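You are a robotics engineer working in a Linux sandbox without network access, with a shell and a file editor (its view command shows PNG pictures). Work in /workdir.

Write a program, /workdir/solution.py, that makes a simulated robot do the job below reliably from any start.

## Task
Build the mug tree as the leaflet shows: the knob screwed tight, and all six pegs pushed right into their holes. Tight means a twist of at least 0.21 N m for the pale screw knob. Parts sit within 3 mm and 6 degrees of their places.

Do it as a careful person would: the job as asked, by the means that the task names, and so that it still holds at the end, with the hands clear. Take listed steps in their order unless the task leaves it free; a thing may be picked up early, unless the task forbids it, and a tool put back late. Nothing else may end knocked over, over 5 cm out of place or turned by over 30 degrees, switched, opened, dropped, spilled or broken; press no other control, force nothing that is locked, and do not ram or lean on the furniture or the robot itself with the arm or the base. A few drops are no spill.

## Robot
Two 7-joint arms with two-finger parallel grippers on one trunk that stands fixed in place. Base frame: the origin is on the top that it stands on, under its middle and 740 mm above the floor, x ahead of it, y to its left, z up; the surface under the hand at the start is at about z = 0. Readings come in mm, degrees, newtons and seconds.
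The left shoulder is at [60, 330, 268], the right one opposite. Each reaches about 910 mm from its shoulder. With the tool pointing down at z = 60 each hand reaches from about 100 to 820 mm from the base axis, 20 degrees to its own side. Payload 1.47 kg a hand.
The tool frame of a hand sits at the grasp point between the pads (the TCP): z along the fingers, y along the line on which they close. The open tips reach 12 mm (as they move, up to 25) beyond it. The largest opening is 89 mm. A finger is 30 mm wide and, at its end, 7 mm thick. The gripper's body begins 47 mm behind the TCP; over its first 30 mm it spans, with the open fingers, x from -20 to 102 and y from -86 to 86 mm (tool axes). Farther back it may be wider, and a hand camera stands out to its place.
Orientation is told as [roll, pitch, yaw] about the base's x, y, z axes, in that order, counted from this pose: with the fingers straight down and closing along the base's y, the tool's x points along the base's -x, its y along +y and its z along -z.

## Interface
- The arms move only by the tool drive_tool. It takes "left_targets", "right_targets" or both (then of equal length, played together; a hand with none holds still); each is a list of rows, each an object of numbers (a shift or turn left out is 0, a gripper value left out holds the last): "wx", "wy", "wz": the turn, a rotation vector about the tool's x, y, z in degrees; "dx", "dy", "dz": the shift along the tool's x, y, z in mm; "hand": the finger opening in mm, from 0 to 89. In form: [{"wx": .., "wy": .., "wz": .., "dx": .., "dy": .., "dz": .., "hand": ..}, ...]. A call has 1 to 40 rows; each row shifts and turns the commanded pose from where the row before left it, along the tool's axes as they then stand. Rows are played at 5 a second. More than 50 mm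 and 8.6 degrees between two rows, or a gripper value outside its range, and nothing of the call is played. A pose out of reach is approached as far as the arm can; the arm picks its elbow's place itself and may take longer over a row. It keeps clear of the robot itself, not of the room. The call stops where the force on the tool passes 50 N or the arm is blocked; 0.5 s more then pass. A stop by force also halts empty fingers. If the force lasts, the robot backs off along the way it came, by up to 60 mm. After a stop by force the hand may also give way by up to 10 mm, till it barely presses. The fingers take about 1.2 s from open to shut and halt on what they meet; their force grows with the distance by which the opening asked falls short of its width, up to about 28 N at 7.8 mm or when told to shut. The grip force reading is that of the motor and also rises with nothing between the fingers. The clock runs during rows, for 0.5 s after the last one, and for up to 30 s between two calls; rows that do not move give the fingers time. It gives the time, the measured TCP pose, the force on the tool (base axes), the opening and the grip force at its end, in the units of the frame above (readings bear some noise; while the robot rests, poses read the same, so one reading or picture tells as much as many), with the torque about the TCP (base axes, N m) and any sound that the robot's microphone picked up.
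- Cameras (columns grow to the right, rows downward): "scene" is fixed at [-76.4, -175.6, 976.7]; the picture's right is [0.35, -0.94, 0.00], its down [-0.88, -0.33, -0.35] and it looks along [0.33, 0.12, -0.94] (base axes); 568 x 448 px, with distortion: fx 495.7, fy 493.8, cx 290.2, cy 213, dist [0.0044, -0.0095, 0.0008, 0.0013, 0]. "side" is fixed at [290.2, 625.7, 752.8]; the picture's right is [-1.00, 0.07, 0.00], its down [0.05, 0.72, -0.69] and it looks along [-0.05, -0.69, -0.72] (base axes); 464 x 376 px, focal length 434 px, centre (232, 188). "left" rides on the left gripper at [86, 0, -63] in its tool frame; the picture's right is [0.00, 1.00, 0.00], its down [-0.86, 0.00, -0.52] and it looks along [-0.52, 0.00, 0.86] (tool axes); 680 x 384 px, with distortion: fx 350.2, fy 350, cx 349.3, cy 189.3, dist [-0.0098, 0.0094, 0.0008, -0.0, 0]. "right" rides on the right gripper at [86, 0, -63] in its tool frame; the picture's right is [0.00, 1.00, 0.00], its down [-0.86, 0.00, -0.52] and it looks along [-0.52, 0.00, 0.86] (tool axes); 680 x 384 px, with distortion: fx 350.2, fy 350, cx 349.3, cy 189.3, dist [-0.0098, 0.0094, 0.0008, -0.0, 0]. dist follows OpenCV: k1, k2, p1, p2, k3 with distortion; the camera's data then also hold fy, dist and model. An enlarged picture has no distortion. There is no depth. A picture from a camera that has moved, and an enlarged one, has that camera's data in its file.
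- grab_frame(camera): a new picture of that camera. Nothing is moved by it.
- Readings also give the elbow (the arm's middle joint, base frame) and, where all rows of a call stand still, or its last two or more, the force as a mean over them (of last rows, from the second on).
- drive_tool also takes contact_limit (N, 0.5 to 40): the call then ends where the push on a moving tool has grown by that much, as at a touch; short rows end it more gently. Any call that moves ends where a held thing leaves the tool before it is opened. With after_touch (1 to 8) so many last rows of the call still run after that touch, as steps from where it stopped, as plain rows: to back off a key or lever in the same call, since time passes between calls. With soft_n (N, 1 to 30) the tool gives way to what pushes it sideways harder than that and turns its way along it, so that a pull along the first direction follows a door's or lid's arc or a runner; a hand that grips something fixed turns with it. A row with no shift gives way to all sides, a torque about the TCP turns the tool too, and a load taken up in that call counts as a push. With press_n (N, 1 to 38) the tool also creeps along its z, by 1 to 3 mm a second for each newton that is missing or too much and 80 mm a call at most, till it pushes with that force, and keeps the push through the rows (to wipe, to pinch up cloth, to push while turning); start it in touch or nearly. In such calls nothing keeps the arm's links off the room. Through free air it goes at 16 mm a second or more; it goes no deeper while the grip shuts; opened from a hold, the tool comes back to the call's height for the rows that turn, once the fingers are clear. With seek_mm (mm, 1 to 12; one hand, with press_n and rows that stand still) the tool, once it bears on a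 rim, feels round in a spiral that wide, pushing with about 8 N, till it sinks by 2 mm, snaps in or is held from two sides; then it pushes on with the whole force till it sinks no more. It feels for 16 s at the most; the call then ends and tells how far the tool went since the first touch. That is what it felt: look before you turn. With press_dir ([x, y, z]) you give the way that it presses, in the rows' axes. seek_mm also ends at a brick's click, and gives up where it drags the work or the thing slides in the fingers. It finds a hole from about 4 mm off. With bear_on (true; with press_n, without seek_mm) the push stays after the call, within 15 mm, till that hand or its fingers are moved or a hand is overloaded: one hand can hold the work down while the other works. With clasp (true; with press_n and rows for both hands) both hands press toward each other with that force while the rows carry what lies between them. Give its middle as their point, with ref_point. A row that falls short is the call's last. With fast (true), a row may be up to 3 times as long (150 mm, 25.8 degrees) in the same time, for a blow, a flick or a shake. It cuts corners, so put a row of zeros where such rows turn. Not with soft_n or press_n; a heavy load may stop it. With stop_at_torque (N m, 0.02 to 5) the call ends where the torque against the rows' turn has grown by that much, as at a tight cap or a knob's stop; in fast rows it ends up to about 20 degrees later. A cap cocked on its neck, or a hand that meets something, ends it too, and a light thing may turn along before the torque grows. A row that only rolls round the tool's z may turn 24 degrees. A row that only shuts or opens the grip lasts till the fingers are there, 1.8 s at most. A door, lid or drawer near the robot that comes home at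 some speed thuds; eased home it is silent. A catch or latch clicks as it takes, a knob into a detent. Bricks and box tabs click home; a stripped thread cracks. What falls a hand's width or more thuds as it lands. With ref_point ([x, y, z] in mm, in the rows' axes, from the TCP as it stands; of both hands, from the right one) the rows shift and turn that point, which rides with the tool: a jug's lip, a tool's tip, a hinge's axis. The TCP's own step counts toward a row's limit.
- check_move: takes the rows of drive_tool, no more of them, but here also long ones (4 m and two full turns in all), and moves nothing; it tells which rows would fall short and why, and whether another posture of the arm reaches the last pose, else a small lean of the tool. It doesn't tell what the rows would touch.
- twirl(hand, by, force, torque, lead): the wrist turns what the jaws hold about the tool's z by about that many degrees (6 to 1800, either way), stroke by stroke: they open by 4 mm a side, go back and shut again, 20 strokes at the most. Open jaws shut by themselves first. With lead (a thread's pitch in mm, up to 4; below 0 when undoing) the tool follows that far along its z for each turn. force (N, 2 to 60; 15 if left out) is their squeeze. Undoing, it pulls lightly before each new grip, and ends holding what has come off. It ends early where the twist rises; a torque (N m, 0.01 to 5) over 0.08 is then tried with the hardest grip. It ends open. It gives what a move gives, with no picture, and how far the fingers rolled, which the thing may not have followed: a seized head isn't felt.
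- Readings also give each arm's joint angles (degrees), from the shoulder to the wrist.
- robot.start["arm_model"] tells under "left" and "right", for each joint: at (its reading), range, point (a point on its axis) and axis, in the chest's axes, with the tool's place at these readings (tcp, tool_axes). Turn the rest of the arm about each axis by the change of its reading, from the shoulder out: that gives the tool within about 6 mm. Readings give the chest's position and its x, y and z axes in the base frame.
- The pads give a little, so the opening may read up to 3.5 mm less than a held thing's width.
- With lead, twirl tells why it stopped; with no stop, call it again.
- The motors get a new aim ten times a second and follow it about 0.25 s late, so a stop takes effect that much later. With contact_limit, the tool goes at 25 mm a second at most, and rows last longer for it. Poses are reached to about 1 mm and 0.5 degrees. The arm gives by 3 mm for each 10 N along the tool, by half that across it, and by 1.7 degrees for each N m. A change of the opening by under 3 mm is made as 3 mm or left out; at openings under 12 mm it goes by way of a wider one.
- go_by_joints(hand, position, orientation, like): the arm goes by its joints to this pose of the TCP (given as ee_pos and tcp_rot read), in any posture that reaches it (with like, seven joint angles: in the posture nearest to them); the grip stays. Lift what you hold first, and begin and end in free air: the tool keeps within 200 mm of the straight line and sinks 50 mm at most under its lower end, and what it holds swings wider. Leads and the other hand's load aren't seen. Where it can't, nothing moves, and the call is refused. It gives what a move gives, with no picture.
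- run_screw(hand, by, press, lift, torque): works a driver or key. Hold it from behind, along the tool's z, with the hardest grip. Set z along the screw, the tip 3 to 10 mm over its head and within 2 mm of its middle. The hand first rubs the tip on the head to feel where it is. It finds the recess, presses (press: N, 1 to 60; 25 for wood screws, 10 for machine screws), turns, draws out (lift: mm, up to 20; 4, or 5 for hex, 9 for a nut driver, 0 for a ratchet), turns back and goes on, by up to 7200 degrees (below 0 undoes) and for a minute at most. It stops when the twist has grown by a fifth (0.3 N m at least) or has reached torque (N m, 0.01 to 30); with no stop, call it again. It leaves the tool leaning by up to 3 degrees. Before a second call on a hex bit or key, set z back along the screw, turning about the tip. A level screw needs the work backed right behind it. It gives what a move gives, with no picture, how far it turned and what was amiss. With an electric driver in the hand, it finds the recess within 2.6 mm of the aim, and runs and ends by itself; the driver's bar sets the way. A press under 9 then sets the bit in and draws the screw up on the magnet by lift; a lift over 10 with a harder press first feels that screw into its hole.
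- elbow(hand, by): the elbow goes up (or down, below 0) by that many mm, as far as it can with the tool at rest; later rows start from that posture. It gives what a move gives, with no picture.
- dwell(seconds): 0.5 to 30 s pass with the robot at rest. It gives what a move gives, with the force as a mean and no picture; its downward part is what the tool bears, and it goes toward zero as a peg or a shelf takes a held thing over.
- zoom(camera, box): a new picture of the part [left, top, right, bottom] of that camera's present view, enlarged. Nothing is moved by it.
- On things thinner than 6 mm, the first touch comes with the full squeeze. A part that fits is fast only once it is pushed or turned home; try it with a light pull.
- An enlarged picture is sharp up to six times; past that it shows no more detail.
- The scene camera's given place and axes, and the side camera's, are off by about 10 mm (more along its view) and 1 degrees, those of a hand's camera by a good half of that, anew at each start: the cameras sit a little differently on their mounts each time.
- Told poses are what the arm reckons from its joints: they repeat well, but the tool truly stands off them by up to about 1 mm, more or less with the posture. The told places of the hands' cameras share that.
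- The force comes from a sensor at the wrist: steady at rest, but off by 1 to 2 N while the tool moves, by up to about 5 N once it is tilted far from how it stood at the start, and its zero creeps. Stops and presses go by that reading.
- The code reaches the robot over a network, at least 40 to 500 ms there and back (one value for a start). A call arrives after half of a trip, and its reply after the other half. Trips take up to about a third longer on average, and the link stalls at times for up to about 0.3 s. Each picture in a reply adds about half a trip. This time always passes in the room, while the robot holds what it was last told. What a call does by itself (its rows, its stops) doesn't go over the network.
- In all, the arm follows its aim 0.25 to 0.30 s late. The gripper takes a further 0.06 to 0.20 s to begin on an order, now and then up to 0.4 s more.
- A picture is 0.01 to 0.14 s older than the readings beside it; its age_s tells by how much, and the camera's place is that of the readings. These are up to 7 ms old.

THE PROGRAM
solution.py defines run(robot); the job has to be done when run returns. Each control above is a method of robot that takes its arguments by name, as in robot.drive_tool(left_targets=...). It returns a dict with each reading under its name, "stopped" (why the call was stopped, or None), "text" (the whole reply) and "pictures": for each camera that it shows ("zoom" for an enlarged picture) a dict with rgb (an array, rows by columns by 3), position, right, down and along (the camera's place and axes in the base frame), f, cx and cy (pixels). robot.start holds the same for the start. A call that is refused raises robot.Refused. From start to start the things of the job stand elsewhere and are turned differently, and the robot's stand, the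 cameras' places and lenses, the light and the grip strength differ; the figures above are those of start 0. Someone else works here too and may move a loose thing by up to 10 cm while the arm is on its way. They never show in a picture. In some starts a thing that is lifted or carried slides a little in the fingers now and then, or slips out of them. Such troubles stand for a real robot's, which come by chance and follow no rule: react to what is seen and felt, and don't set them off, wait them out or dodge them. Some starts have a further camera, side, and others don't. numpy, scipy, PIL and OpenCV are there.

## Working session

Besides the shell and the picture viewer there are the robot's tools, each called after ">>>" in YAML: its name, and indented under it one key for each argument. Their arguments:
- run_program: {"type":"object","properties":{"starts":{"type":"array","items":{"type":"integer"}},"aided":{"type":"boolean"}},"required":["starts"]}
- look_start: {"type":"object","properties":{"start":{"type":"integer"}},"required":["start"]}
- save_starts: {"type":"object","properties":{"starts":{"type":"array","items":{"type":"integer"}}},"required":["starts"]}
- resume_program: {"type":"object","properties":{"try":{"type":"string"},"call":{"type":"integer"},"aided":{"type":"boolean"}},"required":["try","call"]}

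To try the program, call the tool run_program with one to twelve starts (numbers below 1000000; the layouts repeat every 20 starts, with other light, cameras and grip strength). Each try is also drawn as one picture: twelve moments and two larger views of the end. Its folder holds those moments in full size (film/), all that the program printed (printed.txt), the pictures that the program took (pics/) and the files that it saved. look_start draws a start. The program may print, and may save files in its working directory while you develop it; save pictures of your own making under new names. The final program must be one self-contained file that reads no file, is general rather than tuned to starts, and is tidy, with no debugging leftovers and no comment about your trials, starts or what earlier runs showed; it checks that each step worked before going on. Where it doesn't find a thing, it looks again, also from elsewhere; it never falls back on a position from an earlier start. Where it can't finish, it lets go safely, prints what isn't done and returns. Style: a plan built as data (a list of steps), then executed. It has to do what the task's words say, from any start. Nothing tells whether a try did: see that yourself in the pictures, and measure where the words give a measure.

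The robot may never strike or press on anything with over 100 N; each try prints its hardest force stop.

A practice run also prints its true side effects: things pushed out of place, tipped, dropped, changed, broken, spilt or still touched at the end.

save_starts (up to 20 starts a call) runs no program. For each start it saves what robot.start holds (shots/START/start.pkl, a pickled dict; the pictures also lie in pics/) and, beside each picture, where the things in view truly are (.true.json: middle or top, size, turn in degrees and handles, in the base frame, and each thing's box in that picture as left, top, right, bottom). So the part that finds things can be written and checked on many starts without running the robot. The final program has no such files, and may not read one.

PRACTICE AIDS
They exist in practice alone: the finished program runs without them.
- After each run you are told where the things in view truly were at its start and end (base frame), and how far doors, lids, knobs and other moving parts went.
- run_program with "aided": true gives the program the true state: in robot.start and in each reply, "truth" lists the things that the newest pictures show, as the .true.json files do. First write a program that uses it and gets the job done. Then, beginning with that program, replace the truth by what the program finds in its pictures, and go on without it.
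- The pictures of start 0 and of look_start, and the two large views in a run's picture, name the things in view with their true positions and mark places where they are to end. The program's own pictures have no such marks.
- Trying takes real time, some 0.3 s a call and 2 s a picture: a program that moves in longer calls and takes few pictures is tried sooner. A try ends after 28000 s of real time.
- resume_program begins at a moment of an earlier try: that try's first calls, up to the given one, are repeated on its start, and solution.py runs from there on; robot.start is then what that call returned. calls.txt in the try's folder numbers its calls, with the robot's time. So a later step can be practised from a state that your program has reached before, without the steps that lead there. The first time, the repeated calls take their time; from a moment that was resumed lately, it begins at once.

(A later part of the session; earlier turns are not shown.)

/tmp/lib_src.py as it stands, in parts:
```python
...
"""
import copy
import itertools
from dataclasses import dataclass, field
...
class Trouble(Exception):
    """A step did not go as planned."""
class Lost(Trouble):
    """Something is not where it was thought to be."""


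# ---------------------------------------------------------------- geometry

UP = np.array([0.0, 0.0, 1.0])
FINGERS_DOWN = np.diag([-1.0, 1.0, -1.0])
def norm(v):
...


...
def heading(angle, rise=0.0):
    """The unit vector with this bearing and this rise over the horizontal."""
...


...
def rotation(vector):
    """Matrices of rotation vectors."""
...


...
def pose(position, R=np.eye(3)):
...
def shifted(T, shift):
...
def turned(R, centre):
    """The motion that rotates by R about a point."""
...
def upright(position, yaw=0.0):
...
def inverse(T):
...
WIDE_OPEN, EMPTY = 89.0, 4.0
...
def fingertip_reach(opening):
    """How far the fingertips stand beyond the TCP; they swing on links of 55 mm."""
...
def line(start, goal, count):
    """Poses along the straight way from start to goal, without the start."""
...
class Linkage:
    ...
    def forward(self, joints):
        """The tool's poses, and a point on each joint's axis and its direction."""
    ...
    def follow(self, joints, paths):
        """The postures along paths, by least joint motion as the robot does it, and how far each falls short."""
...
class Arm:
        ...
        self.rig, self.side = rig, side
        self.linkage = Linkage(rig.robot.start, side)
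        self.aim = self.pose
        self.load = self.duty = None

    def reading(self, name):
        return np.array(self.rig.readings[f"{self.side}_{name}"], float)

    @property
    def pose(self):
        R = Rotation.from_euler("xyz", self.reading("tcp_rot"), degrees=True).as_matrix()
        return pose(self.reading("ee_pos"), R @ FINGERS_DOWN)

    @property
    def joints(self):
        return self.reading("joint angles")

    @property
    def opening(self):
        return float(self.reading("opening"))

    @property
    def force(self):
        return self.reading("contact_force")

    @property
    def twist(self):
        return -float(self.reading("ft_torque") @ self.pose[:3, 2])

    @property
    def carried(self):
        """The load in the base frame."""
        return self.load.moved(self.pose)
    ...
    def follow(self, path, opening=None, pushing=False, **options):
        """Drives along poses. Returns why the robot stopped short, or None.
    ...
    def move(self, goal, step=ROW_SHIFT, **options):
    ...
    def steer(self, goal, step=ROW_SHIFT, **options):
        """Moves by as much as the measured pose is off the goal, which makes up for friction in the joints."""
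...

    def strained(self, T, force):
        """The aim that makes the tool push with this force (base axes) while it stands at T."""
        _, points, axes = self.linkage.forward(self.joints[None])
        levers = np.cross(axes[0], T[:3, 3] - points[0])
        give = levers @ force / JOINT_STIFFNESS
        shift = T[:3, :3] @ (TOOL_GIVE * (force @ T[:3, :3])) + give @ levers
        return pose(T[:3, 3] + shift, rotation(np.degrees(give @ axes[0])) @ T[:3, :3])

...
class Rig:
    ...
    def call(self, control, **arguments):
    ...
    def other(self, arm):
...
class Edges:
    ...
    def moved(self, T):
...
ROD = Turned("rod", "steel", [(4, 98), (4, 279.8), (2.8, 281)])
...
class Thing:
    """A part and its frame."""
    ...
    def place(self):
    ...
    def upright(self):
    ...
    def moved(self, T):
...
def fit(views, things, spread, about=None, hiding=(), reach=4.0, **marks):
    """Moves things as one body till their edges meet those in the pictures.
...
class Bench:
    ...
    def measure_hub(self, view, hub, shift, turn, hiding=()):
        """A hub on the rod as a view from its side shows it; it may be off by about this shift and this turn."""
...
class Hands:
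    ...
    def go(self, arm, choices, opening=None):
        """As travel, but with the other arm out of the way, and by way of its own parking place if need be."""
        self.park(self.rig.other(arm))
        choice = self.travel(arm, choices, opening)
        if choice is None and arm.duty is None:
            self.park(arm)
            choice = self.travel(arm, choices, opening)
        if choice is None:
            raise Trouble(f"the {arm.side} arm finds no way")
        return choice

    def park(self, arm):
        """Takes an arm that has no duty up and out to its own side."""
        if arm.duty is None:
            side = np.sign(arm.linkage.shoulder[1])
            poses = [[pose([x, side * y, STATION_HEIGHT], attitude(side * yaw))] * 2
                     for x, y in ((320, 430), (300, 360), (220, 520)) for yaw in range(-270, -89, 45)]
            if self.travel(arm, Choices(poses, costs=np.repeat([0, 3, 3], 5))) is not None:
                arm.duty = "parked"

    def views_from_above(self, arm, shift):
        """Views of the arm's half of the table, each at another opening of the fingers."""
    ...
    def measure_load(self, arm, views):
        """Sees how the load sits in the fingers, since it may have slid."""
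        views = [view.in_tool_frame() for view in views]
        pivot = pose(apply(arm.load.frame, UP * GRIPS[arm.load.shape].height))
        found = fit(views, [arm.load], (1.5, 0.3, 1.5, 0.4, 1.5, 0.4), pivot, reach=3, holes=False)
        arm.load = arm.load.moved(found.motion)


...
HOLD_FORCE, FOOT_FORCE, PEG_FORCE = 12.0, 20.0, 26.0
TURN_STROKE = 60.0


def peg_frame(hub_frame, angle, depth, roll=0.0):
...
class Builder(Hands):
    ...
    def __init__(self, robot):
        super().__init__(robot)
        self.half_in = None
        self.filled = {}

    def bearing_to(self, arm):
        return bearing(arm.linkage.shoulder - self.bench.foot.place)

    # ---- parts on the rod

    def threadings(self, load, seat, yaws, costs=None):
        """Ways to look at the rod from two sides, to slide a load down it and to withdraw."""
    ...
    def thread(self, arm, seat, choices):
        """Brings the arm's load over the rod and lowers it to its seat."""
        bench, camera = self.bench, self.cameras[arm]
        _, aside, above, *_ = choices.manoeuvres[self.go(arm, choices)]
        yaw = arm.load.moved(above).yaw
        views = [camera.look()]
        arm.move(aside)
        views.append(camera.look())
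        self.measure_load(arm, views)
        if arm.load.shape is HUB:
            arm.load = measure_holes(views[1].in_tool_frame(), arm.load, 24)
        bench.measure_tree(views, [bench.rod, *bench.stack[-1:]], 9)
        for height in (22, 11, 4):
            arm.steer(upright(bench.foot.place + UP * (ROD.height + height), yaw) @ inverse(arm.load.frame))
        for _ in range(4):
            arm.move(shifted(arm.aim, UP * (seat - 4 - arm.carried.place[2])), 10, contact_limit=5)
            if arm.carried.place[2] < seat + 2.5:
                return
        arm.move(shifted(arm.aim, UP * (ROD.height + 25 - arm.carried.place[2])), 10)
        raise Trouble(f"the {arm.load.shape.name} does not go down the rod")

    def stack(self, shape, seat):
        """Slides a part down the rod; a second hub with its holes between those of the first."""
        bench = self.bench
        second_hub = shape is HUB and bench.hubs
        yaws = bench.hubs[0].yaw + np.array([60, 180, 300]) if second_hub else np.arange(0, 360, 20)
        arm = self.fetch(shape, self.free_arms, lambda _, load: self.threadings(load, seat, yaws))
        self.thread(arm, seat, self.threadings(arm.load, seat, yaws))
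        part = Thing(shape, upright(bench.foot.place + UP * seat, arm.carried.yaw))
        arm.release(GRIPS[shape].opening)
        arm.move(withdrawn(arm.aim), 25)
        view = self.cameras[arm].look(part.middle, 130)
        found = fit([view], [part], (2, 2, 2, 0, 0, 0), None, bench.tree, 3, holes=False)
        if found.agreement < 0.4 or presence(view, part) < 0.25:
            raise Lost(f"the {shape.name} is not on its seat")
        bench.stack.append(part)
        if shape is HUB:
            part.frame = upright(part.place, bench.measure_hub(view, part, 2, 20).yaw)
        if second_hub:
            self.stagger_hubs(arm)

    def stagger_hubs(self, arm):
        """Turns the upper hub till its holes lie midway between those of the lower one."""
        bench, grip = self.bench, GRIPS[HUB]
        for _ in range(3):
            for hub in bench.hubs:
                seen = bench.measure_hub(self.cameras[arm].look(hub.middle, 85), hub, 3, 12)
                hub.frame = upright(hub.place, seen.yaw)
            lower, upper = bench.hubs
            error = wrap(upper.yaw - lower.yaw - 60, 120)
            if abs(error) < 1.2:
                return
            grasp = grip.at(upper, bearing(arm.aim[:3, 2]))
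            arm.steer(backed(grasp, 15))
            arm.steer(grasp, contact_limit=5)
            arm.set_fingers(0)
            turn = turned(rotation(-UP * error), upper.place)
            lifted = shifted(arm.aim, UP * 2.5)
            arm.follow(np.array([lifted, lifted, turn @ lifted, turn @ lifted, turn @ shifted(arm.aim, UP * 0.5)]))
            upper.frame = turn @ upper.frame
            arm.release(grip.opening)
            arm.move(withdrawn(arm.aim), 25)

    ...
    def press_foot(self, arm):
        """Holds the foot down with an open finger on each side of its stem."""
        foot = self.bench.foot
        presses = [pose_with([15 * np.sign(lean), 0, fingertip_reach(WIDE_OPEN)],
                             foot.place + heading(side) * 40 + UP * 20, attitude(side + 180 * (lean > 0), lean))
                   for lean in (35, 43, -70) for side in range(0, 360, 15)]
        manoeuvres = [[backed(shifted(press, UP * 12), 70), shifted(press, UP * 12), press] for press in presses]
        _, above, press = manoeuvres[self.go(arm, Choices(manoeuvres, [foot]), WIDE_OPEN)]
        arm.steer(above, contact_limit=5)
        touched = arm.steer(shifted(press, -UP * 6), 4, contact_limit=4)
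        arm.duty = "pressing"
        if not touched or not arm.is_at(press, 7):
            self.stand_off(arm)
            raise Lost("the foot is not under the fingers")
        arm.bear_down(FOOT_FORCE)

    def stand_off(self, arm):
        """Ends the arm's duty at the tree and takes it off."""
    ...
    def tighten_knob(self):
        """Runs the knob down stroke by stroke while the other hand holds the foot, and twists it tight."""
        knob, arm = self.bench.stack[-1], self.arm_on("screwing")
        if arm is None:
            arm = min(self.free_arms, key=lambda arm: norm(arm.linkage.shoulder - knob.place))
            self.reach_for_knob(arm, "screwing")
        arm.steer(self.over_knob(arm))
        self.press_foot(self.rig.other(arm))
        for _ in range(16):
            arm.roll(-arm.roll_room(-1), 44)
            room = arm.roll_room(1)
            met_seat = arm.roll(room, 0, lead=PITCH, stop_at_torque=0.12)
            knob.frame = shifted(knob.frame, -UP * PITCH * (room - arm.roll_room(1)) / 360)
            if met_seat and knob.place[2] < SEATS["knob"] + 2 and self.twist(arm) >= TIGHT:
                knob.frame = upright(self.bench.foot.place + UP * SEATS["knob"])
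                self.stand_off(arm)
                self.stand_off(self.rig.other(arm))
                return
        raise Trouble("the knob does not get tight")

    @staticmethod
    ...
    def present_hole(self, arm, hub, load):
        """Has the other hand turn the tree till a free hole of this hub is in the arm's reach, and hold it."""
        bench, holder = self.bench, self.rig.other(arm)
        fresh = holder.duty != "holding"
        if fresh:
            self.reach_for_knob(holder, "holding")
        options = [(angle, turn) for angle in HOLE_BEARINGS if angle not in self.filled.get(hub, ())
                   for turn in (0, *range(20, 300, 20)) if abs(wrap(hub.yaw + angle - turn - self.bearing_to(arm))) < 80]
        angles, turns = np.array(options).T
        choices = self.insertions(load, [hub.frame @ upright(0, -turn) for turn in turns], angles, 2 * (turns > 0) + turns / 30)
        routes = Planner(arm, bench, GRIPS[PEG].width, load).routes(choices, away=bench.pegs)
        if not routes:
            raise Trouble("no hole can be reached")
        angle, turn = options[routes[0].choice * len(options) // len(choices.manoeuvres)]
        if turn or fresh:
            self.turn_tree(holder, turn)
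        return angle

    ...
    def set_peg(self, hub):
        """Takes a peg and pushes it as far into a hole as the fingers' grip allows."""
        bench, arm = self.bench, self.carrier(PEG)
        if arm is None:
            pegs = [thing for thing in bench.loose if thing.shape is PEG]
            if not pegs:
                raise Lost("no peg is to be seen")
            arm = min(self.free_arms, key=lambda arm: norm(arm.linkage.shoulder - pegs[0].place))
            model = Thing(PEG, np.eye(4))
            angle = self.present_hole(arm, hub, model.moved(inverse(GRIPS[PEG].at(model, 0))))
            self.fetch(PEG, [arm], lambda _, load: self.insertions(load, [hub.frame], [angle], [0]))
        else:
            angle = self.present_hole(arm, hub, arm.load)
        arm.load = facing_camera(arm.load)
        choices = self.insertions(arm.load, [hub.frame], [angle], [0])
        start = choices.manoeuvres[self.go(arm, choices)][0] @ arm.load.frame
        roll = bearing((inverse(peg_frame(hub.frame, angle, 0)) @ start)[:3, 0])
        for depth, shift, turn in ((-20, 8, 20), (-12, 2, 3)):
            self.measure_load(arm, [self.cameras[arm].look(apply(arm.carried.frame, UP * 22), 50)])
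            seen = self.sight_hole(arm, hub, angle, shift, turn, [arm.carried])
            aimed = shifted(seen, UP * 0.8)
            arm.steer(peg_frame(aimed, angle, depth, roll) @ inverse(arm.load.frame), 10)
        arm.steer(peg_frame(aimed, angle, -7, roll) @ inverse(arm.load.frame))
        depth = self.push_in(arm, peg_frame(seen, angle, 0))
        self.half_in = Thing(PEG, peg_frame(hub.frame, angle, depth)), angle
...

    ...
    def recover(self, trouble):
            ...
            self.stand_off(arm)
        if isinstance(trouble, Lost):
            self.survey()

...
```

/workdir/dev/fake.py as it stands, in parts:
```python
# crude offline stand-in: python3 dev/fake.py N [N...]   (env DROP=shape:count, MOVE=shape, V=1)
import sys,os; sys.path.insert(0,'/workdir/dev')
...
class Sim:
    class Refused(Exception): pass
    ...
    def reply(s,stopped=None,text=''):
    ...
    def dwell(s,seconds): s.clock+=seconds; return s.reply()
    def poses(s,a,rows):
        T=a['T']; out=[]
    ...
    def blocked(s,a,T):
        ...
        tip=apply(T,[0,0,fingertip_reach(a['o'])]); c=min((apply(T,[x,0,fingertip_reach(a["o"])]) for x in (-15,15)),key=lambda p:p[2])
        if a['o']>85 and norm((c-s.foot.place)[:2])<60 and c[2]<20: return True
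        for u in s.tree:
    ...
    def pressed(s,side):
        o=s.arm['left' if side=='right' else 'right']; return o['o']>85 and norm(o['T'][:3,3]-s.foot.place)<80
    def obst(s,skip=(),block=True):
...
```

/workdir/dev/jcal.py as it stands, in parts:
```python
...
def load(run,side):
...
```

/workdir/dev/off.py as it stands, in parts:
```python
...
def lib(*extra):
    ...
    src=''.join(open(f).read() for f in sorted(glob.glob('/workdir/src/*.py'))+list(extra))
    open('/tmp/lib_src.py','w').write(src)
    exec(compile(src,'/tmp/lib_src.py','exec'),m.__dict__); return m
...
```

```bash
cd /workdir; python3 - <<'E'
def sub(p,a,b,n=1):
    s=open(p).read(); assert s.count(a)>=1,(p,a); open(p,'w').write(s.replace(a,b))
sub('src/00_head.py','''    """Something is not where it was thought to be."""
''','''    """Something is not where it was thought to be."""


class NoWay(Trouble):
    """An arm cannot get to where it is needed."""
''')
sub('src/50_hands.py','raise Trouble(f"the {arm.side} arm finds no way")','raise NoWay(f"the {arm.side} arm finds no way")')
sub('src/50_hands.py','''                arm.duty = "parked"
''','''                arm.duty = "parked"
                arm.straighten()
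''')
sub('src/10_arm.py','''    def strained(self''','''    @property
    def crooked(self):
        """Whether the elbow has wandered far to one side, as it does over many moves."""
        return abs(self.joints[2]) > 50

    def straighten(self):
        """Brings a crooked arm back to a plain posture at the same pose. Needs free air round it."""
        if self.crooked and not self.load:
            plain = np.array([0, -35, 0, 120, 0, 90, self.joints[6]])
            start = self.linkage.forward(plain[None])[0][0]
            like = self.linkage.follow(plain, line(start, self.aim, 12)[None])[0][0, -1]
            with contextlib.suppress(Trouble):
                self.rig.call("go_by_joints", hand=self.side, position=self.reading("ee_pos").tolist(),
                              orientation=self.reading("tcp_rot").tolist(), like=like.tolist())
            self.aim = self.pose

    def strained(self''')
sub('src/00_head.py','import copy\n','import contextlib\nimport copy\n')
sub('src/50_hands.py','''        found = fit(views, [arm.load], (1.5, 0.3, 1.5, 0.4, 1.5, 0.4), pivot, reach=3, holes=False)
        arm.load = arm.load.moved(found.motion)''','''        shifted_a_bit = fit(views, [arm.load], (1.5, 0.3, 1.5, 0.2, 0.2, 0.2), pivot, reach=3, holes=False)
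        slid = fit(views, [arm.load], (5, 0.3, 5, 0.4, 6, 0.4), pivot, reach=12, holes=False)
        arm.load = arm.load.moved((slid if slid.agreement > shifted_a_bit.agreement + 0.06 else shifted_a_bit).motion)''')
s=open('src/60_tree.py').read()
a=s.index('        for height in (22, 11, 4):'); b=s.index('    def stack(self')
s=s[:a]+'''        tip, sideways = bench.foot.place + UP * ROD.height, arm.aim[:3, 1]
        for height in (22, 11):
            arm.steer(upright(tip + UP * height, yaw) @ inverse(arm.load.frame))
        for nudge in NUDGES @ [np.cross(sideways, UP), sideways]:
            arm.steer(upright(tip + UP * 4 + nudge, yaw) @ inverse(arm.load.frame))
            if self.sink(arm, max(seat, ROD.height - 6), 3) < 3:
                break
            arm.move(shifted(arm.aim, UP * 8))
        else:
            arm.move(shifted(arm.aim, UP * 20))
            raise Trouble(f"the {arm.load.shape.name} misses the rod")
        part = Thing(arm.load.shape, upright(bench.foot.place + UP * seat, arm.carried.yaw))
        for tilt in (0, 0, 2, -4, 6, -8):
            if arm.load is None or arm.carried.place[2] < seat + 6:
                return part
            if tilt:
                arm.move(turned(rotation(sideways * tilt), arm.carried.place + UP * 8) @ arm.aim)
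            with contextlib.suppress(Lost):  # what slips out now lands on its seat
                self.sink(arm, seat, 10)
        arm.move(shifted(arm.aim, UP * (ROD.height + 25 - arm.carried.place[2])), 10)
        raise Trouble(f"the {part.shape.name} binds on the rod")

    @staticmethod
    def sink(arm, height, step):
        """Lowers the load a little past this height, or till it meets something. Returns how far short it is."""
        arm.move(shifted(arm.aim, UP * (height - 4 - arm.carried.place[2])), step, contact_limit=8)
        return arm.carried.place[2] - height

'''+s[b:]
s=s.replace('''"""Brings the arm's load over the rod and lowers it to its seat."""''','''"""Brings the arm's load over the rod and lowers it to its seat. Returns the part as it should then sit."""''')
s=s.replace('''        self.thread(arm, seat, self.threadings(arm.load, seat, yaws))
        part = Thing(shape, upright(bench.foot.place + UP * seat, arm.carried.yaw))
''','''        part = self.thread(arm, seat, self.threadings(arm.load, seat, yaws))
        doubt = 20 if arm.load else 60
''').replace("bench.measure_hub(view, part, 2, 20)","bench.measure_hub(view, part, 2, doubt)")
s=s.replace("TURN_STROKE = 60.0\n","TURN_STROKE = 60.0\nNUDGES = 1.5 * np.array([(0, 0), (1, 0), (-1, 0), (0, 1), (0, -1)])\n")
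s=s.replace('''            arm.follow(np.array([lifted, lifted, turn @ lifted, turn @ lifted, turn @ shifted(arm.aim, UP * 0.5)]))
''','''            swing_round = [turned(rotation(-UP * part), upper.place) @ lifted for part in np.linspace(0, error, 9)]
            arm.follow(np.array([lifted, *swing_round, turn @ lifted, turn @ shifted(arm.aim, UP * 0.5)]))
''')
s=s.replace('''fingertip_reach(WIDE_OPEN)],
                             foot.place + heading(side) * 40 + UP * 20,''','''fingertip_reach(60)],
                             foot.place + heading(side) * 58 + UP * 19,''').replace("(35, 43, -70)","(35, 43, -56, -68)").replace("[foot]), WIDE_OPEN)]","[foot]), 60)]").replace("Holds the foot down with an open finger on each side of its stem.","Holds the foot down with both fingertips on its disc.")
s=s.replace('''        self.filled = {}
''','''        self.filled = {}
        self.swapped = False

    def hand_for(self, place):
        """The arm nearer to a place, or the other one if the two have had to change roles."""
        return sorted(self.rig.arms, key=lambda arm: norm(arm.linkage.shoulder - place))[self.swapped]
''')
s=s.replace("arm = min(self.free_arms, key=lambda arm: norm(arm.linkage.shoulder - knob.place))","arm = self.hand_for(knob.place)")
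s=s.replace("arm = min(self.free_arms, key=lambda arm: norm(arm.linkage.shoulder - pegs[0].place))\n","arm = self.hand_for(np.mean([peg.place for peg in pegs], 0))\n            self.stand_off(arm)\n            if arm.crooked:\n                self.park(arm)\n")
s=s.replace('raise Trouble("no hole can be reached")','raise NoWay("no hole can be reached")')
s=s.replace('''                self.stand_off(self.rig.other(arm))
                return
''','''                self.stand_off(self.rig.other(arm))
                self.swapped = False
                return
''')
s=s.replace('''        if isinstance(trouble, Lost):
''','''        self.swapped ^= isinstance(trouble, NoWay) and len(self.bench.stack) == 5
        if isinstance(trouble, Lost):
''')
open('src/60_tree.py','w').write(s)
s=open('dev/fake.py').read()
s=s.replace("a['o']>85 and norm((c-s.foot.place)[:2])<60 and c[2]<20","a['o']>55 and norm((c-s.foot.place)[:2])<70 and c[2]<19").replace("o['o']>85 and norm(o['T'][:3,3]-s.foot.place)<80","o['o']>55 and norm(o['T'][:3,3]-s.foot.place)<100")
s=s.replace("    def poses(s,a,rows):","""    def go_by_joints(s,hand,position,orientation,like):
        a=s.arm[hand]; j,sh=a['lk'].follow(np.array(like),a['T'][None,None]); s.clock+=2
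        if sh.max()>2: print('   by joints refused',a['j'],like); raise s.Refused()
        dev=norm(a['lk'].forward(np.linspace(a['j'],j[0,0],20))[0][:,:3,3]-a['T'][:3,3]).max()
        if dev>200: print('   by joints strays',dev,a['j'],j[0,0]); raise s.Refused()
        a['j']=j[0,0]; return s.reply()
    def poses(s,a,rows):""")
open('dev/fake.py','w').write(s)
E
cat > dev/fall.sh <<'E'
#!/bin/bash
# run the fake on many layouts, 2 at a time
cd /workdir; rm -f /tmp/fa_*.txt; echo "$@" | tr ' ' '\n' | xargs -P2 -I{} sh -c 'python3 dev/fake.py {} > /tmp/fa_{}.txt 2>&1'; for n in "$@"; do uniq -c /tmp/fa_$n.txt | sed 's/^ *1 //; s/Not done: \([^;]*\);.*/NOT DONE from \1/' | grep -v "is built" | cut -c1-200; done
E
chmod +x dev/fall.sh; sed -i "s#open('/tmp/lib_src.py','w').write(src)#open('/tmp/lib_src.py','w').write(src)#" dev/off.py; dev/fall.sh 0 5 7 9 10 11 12 13 14 15 16 17 18 19
```

```text
== layout 0 
      6 knob onto its thread: the knob is out of reach
NOT DONE from knob onto its thread
   [28, 64, 97, 131, 165, 165, 168] calls 103 pics 28 gap (5.4, 'left ball6 t=146') j3 41 pegerr [] cpu 41
== layout 5 
      6 short collar onto the rod: the collar is not where it was
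NOT DONE from short collar onto the rod
   [28, 65, 97, 128, 297, 302] calls 164 pics 59 gap (11.7, 'right ball18 t=89') j3 151 pegerr [] cpu 78
== layout 7 
lower peg 1: the right arm finds no way
   [30, 68, 100, 149, 177, 216, 336, 394, 447, 503, 550, 604, 657, 666] calls 397 pics 78 gap (3.9, 'right ball7 t=385') j3 55 pegerr [0.7 0.4 0.6 0.6 0.5 0.7] cpu 52
== layout 9 
   [28, 64, 101, 139, 168, 242, 361, 422, 478, 539, 589, 645, 698, 707] calls 407 pics 79 gap (4.2, 'right ball7 t=529') j3 147 pegerr [0.5 0.7 0.6 0.4 0.4 0.3] cpu 61
== layout 10 
   [28, 64, 99, 150, 182, 249, 371, 427, 489, 543, 581, 635, 687, 696] calls 406 pics 80 gap (4.2, 'right ball16 t=572') j3 127 pegerr [0.5 0.5 0.4 0.7 0.5 0.5] cpu 59
== layout 11 
upper hub onto the rod, its holes between the lower ones: the right arm finds no way
short collar onto the rod: the right arm finds no way
      5 short collar onto the rod: the collar is out of reach
NOT DONE from short collar onto the rod
   [28, 64, 98, 133, 137, 137] calls 83 pics 23 gap (7.0, 'left ball5 t=5') j3 104 pegerr [] cpu 28
== layout 12 
   [28, 64, 97, 127, 155, 193, 308, 366, 423, 475, 524, 577, 630, 639] calls 388 pics 76 gap (4.2, 'right ball7 t=356') j3 119 pegerr [0.6 0.5 0.6 0.5 0.6 0.5] cpu 47
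== layout 13 
   [29, 67, 102, 133, 161, 200, 320, 379, 443, 506, 564, 627, 689, 697] calls 397 pics 76 gap (-5.3, 'right ball0 t=696') j3 112 pegerr [0.5 0.6 0.5 0.4 0.4 0.5] cpu 51
== layout 14 
      6 upper hub onto the rod, its holes between the lower ones: the left arm finds no way
NOT DONE from upper hub onto the rod, its holes between the lower ones
   [19, 55, 90, 90, 90] calls 53 pics 14 gap (11.7, 'right ball18 t=84') j3 53 pegerr [] cpu 20
== layout 15 
   [28, 64, 101, 133, 169, 213, 325, 379, 431, 485, 523, 576, 633, 642] calls 379 pics 75 gap (4.2, 'right ball7 t=475') j3 56 pegerr [0.5 0.5 0.6 0.5 0.5 0.4] cpu 45
== layout 16 
lower peg 3: the right arm finds no way
      5 lower peg 3: the left arm finds no way
NOT DONE from lower peg 3
   [28, 65, 97, 131, 167, 206, 323, 386, 445, 504, 504] calls 282 pics 55 gap (4.2, 'right ball16 t=437') j3 114 pegerr [0.7 0.7 0.5] cpu 38
== layout 17 
      6 knob onto its thread: the knob is out of reach
NOT DONE from knob onto its thread
   [28, 65, 100, 141, 174, 174, 178] calls 111 pics 30 gap (5.5, 'left ball17 t=156') j3 55 pegerr [] cpu 34
== layout 18 
lower peg 1: the right arm finds no way
      5 lower peg 1: the peg is out of reach
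NOT DONE from lower peg 1
   [28, 65, 102, 148, 175, 213, 330, 407, 414] calls 249 pics 47 gap (5.5, 'left ball8 t=157') j3 78 pegerr [] cpu 81
== layout 19 
   [28, 64, 102, 134, 163, 200, 316, 377, 430, 483, 531, 585, 637, 647] calls 389 pics 76 gap (4.2, 'right ball7 t=421') j3 45 pegerr [0.5 0.4 0.5 0.4 0.3 0.4] cpu 44
```

```bash
cd /workdir && ls && wc -l src/*.py dev/*.py && cat src/00_head.py src/10_arm.py
```

```text
__pycache__
dev
pics
runs
shots
solution.py
src
start0
   121 src/00_head.py
   290 src/10_arm.py
   438 src/20_vision.py
   206 src/25_find.py
   146 src/30_room.py
   180 src/40_bench.py
   222 src/50_hands.py
   384 src/60_tree.py
    42 src/70_plan.py
    39 dev/ba0.py
    40 dev/base.py
    25 dev/col.py
    27 dev/comp.py
   199 dev/fake.py
    60 dev/fcal.py
    33 dev/fcal2.py
    37 dev/fcal3.py
    41 dev/jcal.py
    36 dev/kin.py
    16 dev/mont.py
    11 dev/off.py
    32 dev/prof.py
    21 dev/rect.py
    28 dev/refit.py
    64 dev/spy.py
    13 dev/summ.py
    71 dev/tcal.py
    35 dev/vf.py
    30 dev/vt.py
    21 dev/why.py
    37 dev/x1.py
    41 dev/x2.py
    16 dev/x3.py
    11 dev/x4.py
    42 dev/x5.py
    31 dev/x6.py
    39 dev/x7.py
    50 dev/x_common.py
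  3175 total
"""Builds the mug tree: hub, spacer, hub, collar and knob on the rod, then six pegs.

Lengths are in mm, angles in degrees, poses are 4 x 4 matrices in the base frame.
"""
import contextlib
import copy
import itertools
from dataclasses import dataclass, field
from functools import cached_property

import cv2
import numpy as np
from scipy.spatial.transform import Rotation


class Trouble(Exception):
    """A step did not go as planned."""


class Lost(Trouble):
    """Something is not where it was thought to be."""


class NoWay(Trouble):
    """An arm cannot get to where it is needed."""


# ---------------------------------------------------------------- geometry

UP = np.array([0.0, 0.0, 1.0])
FINGERS_DOWN = np.diag([-1.0, 1.0, -1.0])


def norm(v):
    return np.linalg.norm(v, axis=-1)


def unit(v):
    v = np.asarray(v, float)
    return v / (norm(v)[..., None] + 1e-12)


def wrap(angle, period=360.0):
    return (angle + period / 2) % period - period / 2


def bearing(v):
    return np.degrees(np.arctan2(v[..., 1], v[..., 0]))


def heading(angle, rise=0.0):
    """The unit vector with this bearing and this rise over the horizontal."""
    a, r = np.radians(angle), np.radians(rise)
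    return np.stack([np.cos(a) * np.cos(r), np.sin(a) * np.cos(r), np.sin(r) + 0 * a], -1)


def angle_between(a, b):
    return np.degrees(np.arccos(np.clip(np.sum(unit(a) * unit(b), -1), -1, 1)))


def rotation(vector):
    """Matrices of rotation vectors."""
    vector = np.asarray(vector, float)
    matrices = Rotation.from_rotvec(vector.reshape(-1, 3), degrees=True).as_matrix()
    return matrices.reshape(vector.shape[:-1] + (3, 3))


def rotation_vector(R):
    return Rotation.from_matrix(R.reshape(-1, 3, 3)).as_rotvec(degrees=True).reshape(R.shape[:-2] + (3,))


def swing(a, b):
    """The least rotation that takes direction a to direction b."""
    return rotation(unit(np.cross(a, b) + 1e-9 * across(a)) * angle_between(a, b))


def across(v):
    """A unit vector at right angles to v, level where that is defined."""
    side = np.cross(UP, unit(v))
    return unit(side) if norm(side) > 1e-3 else np.array([0.0, 1.0, 0.0])


def attitude(yaw, lean=0.0):
    """Fingers down, leaning with the camera's side low (lean > 0), then turned by yaw."""
    return rotation(UP * yaw) @ rotation([0.0, -lean, 0.0]) @ FINGERS_DOWN


def pose(position, R=np.eye(3)):
    T = np.eye(4)
    T[:3, :3], T[:3, 3] = R, position
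    return T


def pose_with(point, at, R):
    """The pose of orientation R that has the tool's `point` at `at`."""
    return pose(np.asarray(at, float) - R @ np.asarray(point, float), R)


def apply(T, points):
    return np.asarray(points, float) @ T[:3, :3].T + T[:3, 3]


def shifted(T, shift):
    return pose(T[:3, 3] + shift, T[:3, :3])


def backed(T, distance):
    return shifted(T, -distance * T[:3, 2])


def turned(R, centre):
    """The motion that rotates by R about a point."""
    return pose(centre - R @ centre, R)


def upright(position, yaw=0.0):
    return pose(position, rotation(UP * yaw))


def inverse(T):
    return np.linalg.inv(T)


# ---------------------------------------------------------------- arms

ROW_SHIFT, ROW_TURN, ROWS_A_CALL = 45.0, 8.0, 40
WIDE_OPEN, EMPTY = 89.0, 4.0
TOOL_GIVE = np.array([0.14, 0.14, 0.26])  # mm per N, along the tool's axes
JOINT_STIFFNESS = np.array([2000, 1150, 610, 700, 620, 700, 600]) * 1e3  # N mm per radian
CAMERA_PLACE = np.array([86.0, 0.0, -63.0])
CAMERA_AXES = rotation([0.0, -31.218, 0.0]) @ rotation(UP * 90)


def fingertip_reach(opening):
    """How far the fingertips stand beyond the TCP; they swing on links of 55 mm."""
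    return np.sqrt(55.0 ** 2 - (opening / 2 - 8.93) ** 2) - 31.5


def hand_balls(opening):
    """Balls (x, y, z, radius in the tool frame) that cover a hand."""
    half, tip = opening / 2, fingertip_reach(opening)
    balls = [(86, 0, -63, 24), (52, 0, -78, 14), (0, 0, -68, 21), (0, 0, -140, 44), (0, 0, -185, 48), (0, 0, -245, 58)]
    for s in (-1, 1):
        balls += [(x, s * (half + 3.5), tip - 4, 4.5) for x in (-11, 0, 11)]
        balls += [(x, s * (half + 6), tip - 21, 8) for x in (-7, 7)]
        balls += [(0, s * (half + 12), tip - 40, 15), (0, s * (half + 25), tip - 60, 17),
                  (0, s * 32, -68, 21), (0, s * 18, -103, 37)]
    return np.array(balls, float)


def line(start, goal, count):
    """Poses along the straight way from start to goal, without the start."""
    s = np.arange(1, count + 1)[:, None] / count
    path = np.tile(np.eye(4), (count, 1, 1))
    path[:, :3, 3] = start[:3, 3] + s * (goal[:3, 3] - start[:3, 3])
    path[:, :3, :3] = rotation(s * rotation_vector(goal[:3, :3] @ start[:3, :3].T)) @ start[:3, :3]
    return path


def lengths(start, path):
    """The shift and the turn of each step of a path."""
    before = np.concatenate([start[None], path[:-1]])
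    turn = rotation_vector(path[:, :3, :3] @ before[:, :3, :3].transpose(0, 2, 1))
    return norm(path[:, :3, 3] - before[:, :3, 3]), norm(turn)


def resample(start, path, step=ROW_SHIFT, turn=ROW_TURN):
    """The same way in steps of at most this size, with a gentle start and end."""
    shifts, turns = lengths(start, path)
    run = np.r_[0, np.cumsum(np.maximum(shifts / step, turns / turn) + 1e-9)]
    ease = min(0.3, run[-1] / 2) if run[-1] * np.max(step) > 30 else 0.0
    marks = np.linspace(ease, run[-1] - ease, int(np.ceil(run[-1] - 2 * ease)) + 1)
    marks = np.r_[marks, run[-1]] if ease else marks[1:]
    poses = np.concatenate([start[None], path])
    index = np.clip(np.searchsorted(run, marks) - 1, 0, len(path) - 1)
    s = ((marks - run[index]) / (run[index + 1] - run[index]))[:, None]
    a, b = poses[index], poses[index + 1]
    out = a.copy()
    out[:, :3, 3] += s * (b[:, :3, 3] - a[:, :3, 3])
    out[:, :3, :3] = rotation(s * rotation_vector(b[:, :3, :3] @ a[:, :3, :3].transpose(0, 2, 1))) @ a[:, :3, :3]
    return out


def rows_for(start, path, opening=None):
    """A path as rows of drive_tool."""
    rows = []
    for before, after in zip([start, *path], path):
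        step = inverse(before) @ after
        values = np.r_[step[:3, 3], rotation_vector(step[:3, :3])]
        rows.append({key: round(float(v), 4) for key, v in zip(("dx", "dy", "dz", "wx", "wy", "wz"), values)})
        if opening is not None:
            rows[-1]["hand"] = float(opening)
    return rows


class Linkage:
    """The joints of one arm. Works on many postures at once."""

    def __init__(self, start, side):
        model = start["arm_model"][side]
        chest = pose(start["chest position"], np.array(start["chest axes"]).T)
        self.zero = np.array(model["at"])
        self.low, self.high = np.array(model["range"]).T
        self.points = apply(chest, model["point"])
        self.axes = unit(np.array(model["axis"]) @ chest[:3, :3].T)
        self.tool = chest @ pose(model["tcp"], np.array(model["tool_axes"]).T)
        self.shoulder = self.points[1]
        self.skew = np.cross(np.eye(3), self.axes[:, None])

    def forward(self, joints):
        """The tool's poses, and a point on each joint's axis and its direction."""
        angle = np.radians(joints - self.zero)[..., None, None]
        turns = np.eye(3) + np.sin(angle) * self.skew + (1 - np.cos(angle)) * (self.skew @ self.skew)
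        R, t = np.tile(np.eye(3), (len(joints), 1, 1)), np.zeros((len(joints), 3))
        points, axes = np.empty((2, len(joints), 7, 3))
        for i in range(7):
            points[:, i], axes[:, i] = R @ self.points[i] + t, R @ self.axes[i]
            R = R @ turns[:, i]
            t = points[:, i] - R @ self.points[i]
        T = np.tile(np.eye(4), (len(joints), 1, 1))
        T[:, :3, :3], T[:, :3, 3] = R @ self.tool[:3, :3], R @ self.tool[:3, 3] + t
        return T, points, axes

    def follow(self, joints, paths):
        """The postures along paths, by least joint motion as the robot does it, and how far each falls short."""
        joints = np.broadcast_to(joints, (len(paths), 7)).astype(float)
        postures, short = [], []
        for goal in paths.transpose(1, 0, 2, 3):
            for _ in range(3):
                T, points, axes = self.forward(joints)
                turn = np.radians(rotation_vector(goal[:, :3, :3] @ T[:, :3, :3].transpose(0, 2, 1)))
                error = np.c_[(goal[:, :3, 3] - T[:, :3, 3]) / 300, turn]
                J = np.concatenate([np.cross(axes, T[:, None, :3, 3] - points) / 300, axes], -1)
                step = J @ np.linalg.solve(J.transpose(0, 2, 1) @ J + 1e-4 * np.eye(6), error[..., None])
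                joints = np.clip(joints + np.clip(np.degrees(step[..., 0]), -25, 25), self.low, self.high)
            postures.append(joints)
            short.append(300 * norm(error))
        return np.stack(postures, 1), np.stack(short, 1)

    def balls(self, joints):
        """Balls that cover the wrist, the forearm and (the last four) the upper arm."""
        _, points, axes = self.forward(joints)
        wrist, elbow = points[:, 5], points[:, 3]
        back = axes[:, 4] * np.sign(np.sum(axes[:, 4] * (elbow - wrist), -1))[:, None]
        centres = [wrist + back * d for d in (0, 70, 140, 210, 280)]
        centres += [self.shoulder + (elbow - self.shoulder) * s for s in (1.0, 0.66, 0.33, 0.0)]
        radii = np.broadcast_to([64, 60, 56, 54, 58, 72, 62, 66, 72], (len(joints), 9))
        return np.concatenate([np.stack(centres, 1), radii[..., None]], -1)


class Arm:
    """One arm: its readings, the pose it was last told to take, and its moves.

    `load` is the thing in its fingers, in the tool frame. `duty` tells what keeps it where it is, if anything.
    """

    def __init__(self, rig, side):
        self.rig, self.side = rig, side
        self.linkage = Linkage(rig.robot.start, side)
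        self.aim = self.pose
        self.load = self.duty = None

    def reading(self, name):
        return np.array(self.rig.readings[f"{self.side}_{name}"], float)

    @property
    def pose(self):
        R = Rotation.from_euler("xyz", self.reading("tcp_rot"), degrees=True).as_matrix()
        return pose(self.reading("ee_pos"), R @ FINGERS_DOWN)

    @property
    def joints(self):
        return self.reading("joint angles")

    @property
    def opening(self):
        return float(self.reading("opening"))

    @property
    def force(self):
        return self.reading("contact_force")

    @property
    def twist(self):
        return -float(self.reading("ft_torque") @ self.pose[:3, 2])

    @property
    def carried(self):
        """The load in the base frame."""
        return self.load.moved(self.pose)

    def balls(self):
        """Balls that cover the arm, the hand and its load as they stand."""
        hand = np.concatenate([hand_balls(self.opening)] + ([self.load.balls()] if self.load else []))
        return np.r_[np.c_[apply(self.pose, hand[:, :3]), hand[:, 3]], self.linkage.balls(self.joints[None])[0]]

    def drive(self, rows, **options):
        """Plays rows, and makes sure that the load is still there. Returns the robot's reply."""
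        opening = self.opening
        reply = self.rig.call("drive_tool", **{f"{self.side}_targets": rows}, **options)
        if self.load and self.opening < max(opening - 3, EMPTY):
            self.rig.call("dwell", seconds=1.0)
            if self.opening < EMPTY:
                name, self.load, self.aim = self.load.shape.name, None, self.pose
                raise Lost(f"the {name} slipped out of the fingers")
        return reply

    def follow(self, path, opening=None, pushing=False, **options):
        """Drives along poses. Returns why the robot stopped short, or None.

        A tool that is `pushing` is meant to stand off its aim.
        """
        for first in range(0, len(path), ROWS_A_CALL):
            part = path[first:first + ROWS_A_CALL]
            reply = self.drive(rows_for(self.aim, part, opening), **options)
            on_course = pushing or self.is_at(part[-1])
            self.aim = part[-1] if on_course and not reply["stopped"] else self.pose
            if reply["stopped"]:
                return reply["stopped"]
        return None

    def is_at(self, T, within=4.0):
        shift, turn = lengths(self.pose, T[None])
        return shift[0] < within and turn[0] < within / 2

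    def move(self, goal, step=ROW_SHIFT, **options):
        return self.follow(resample(self.aim, goal[None], step), **options)

    def steer(self, goal, step=ROW_SHIFT, **options):
        """Moves by as much as the measured pose is off the goal, which makes up for friction in the joints."""
        return self.move(goal @ inverse(self.pose) @ self.aim, step, **options)

    def roll(self, angle, opening, step=23.5, lead=0.0, **options):
        """Sets the fingers, then turns about the tool's z, going along it by `lead` for each full turn."""
        parts = np.linspace(0, angle, int(np.ceil(abs(angle) / step)) + 1)
        return self.follow(np.array([self.aim @ upright(UP * lead * a / 360, a) for a in parts]), opening, **options)

    def roll_room(self, way):
        """How far the wrist can still roll that way (+1 or -1)."""
        _, _, axes = self.linkage.forward(self.joints[None])
        return self.linkage.high[6] - 14 - way * np.sign(axes[0, 6] @ self.pose[:3, 2]) * self.joints[6]

    def rest(self, rows=3):
        """Stands still, which gives the force as a mean."""
        self.follow(np.array([self.aim] * rows), pushing=True)
        return self.force

    def set_fingers(self, opening):
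        self.follow(self.aim[None], opening, pushing=True)
        return self.opening

    def release(self, opening):
        self.load = self.duty = None
        self.set_fingers(opening)

    def bear_down(self, force):
        """Presses straight down, and goes on doing so while the other hand works."""
        self.drive([{"dz": 0.0}] * 2, press_n=force, press_dir=(-self.pose[2, :3]).tolist(), bear_on=True)
        self.aim = self.pose

    @property
    def crooked(self):
        """Whether the elbow has wandered far to one side, as it does over many moves."""
        return abs(self.joints[2]) > 50

    def straighten(self):
        """Brings a crooked arm back to a plain posture at the same pose. Needs free air round it."""
        if self.crooked and not self.load:
            plain = np.array([0, -35, 0, 120, 0, 90, self.joints[6]])
            start = self.linkage.forward(plain[None])[0][0]
            like = self.linkage.follow(plain, line(start, self.aim, 12)[None])[0][0, -1]
            with contextlib.suppress(Trouble):
                self.rig.call("go_by_joints", hand=self.side, position=self.reading("ee_pos").tolist(),
                              orientation=self.reading("tcp_rot").tolist(), like=like.tolist())
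            self.aim = self.pose

    def strained(self, T, force):
        """The aim that makes the tool push with this force (base axes) while it stands at T."""
        _, points, axes = self.linkage.forward(self.joints[None])
        levers = np.cross(axes[0], T[:3, 3] - points[0])
        give = levers @ force / JOINT_STIFFNESS
        shift = T[:3, :3] @ (TOOL_GIVE * (force @ T[:3, :3])) + give @ levers
        return pose(T[:3, 3] + shift, rotation(np.degrees(give @ axes[0])) @ T[:3, :3])

    def can_follow(self, path):
        """Asks the robot itself, which knows its own body best."""
        rows = rows_for(self.aim, resample(self.aim, path, 100, 20)[:ROWS_A_CALL])
        try:
            return "would fall short" not in self.rig.robot.check_move(**{f"{self.side}_targets": rows})["text"]
        except self.rig.robot.Refused:
            return True


class Rig:
    """The robot with its newest readings."""

    def __init__(self, robot):
        self.robot = robot
        self.readings = dict(robot.start)
        self.arms = [Arm(self, side) for side in ("left", "right")]

    def call(self, control, **arguments):
        try:
            reply = getattr(self.robot, control)(**arguments)
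        except self.robot.Refused as refusal:
            raise Trouble(f"{control} was refused: {refusal}") from refusal
        self.readings.update(reply)
        return reply

    def other(self, arm):
        return self.arms[arm is self.arms[0]]
```

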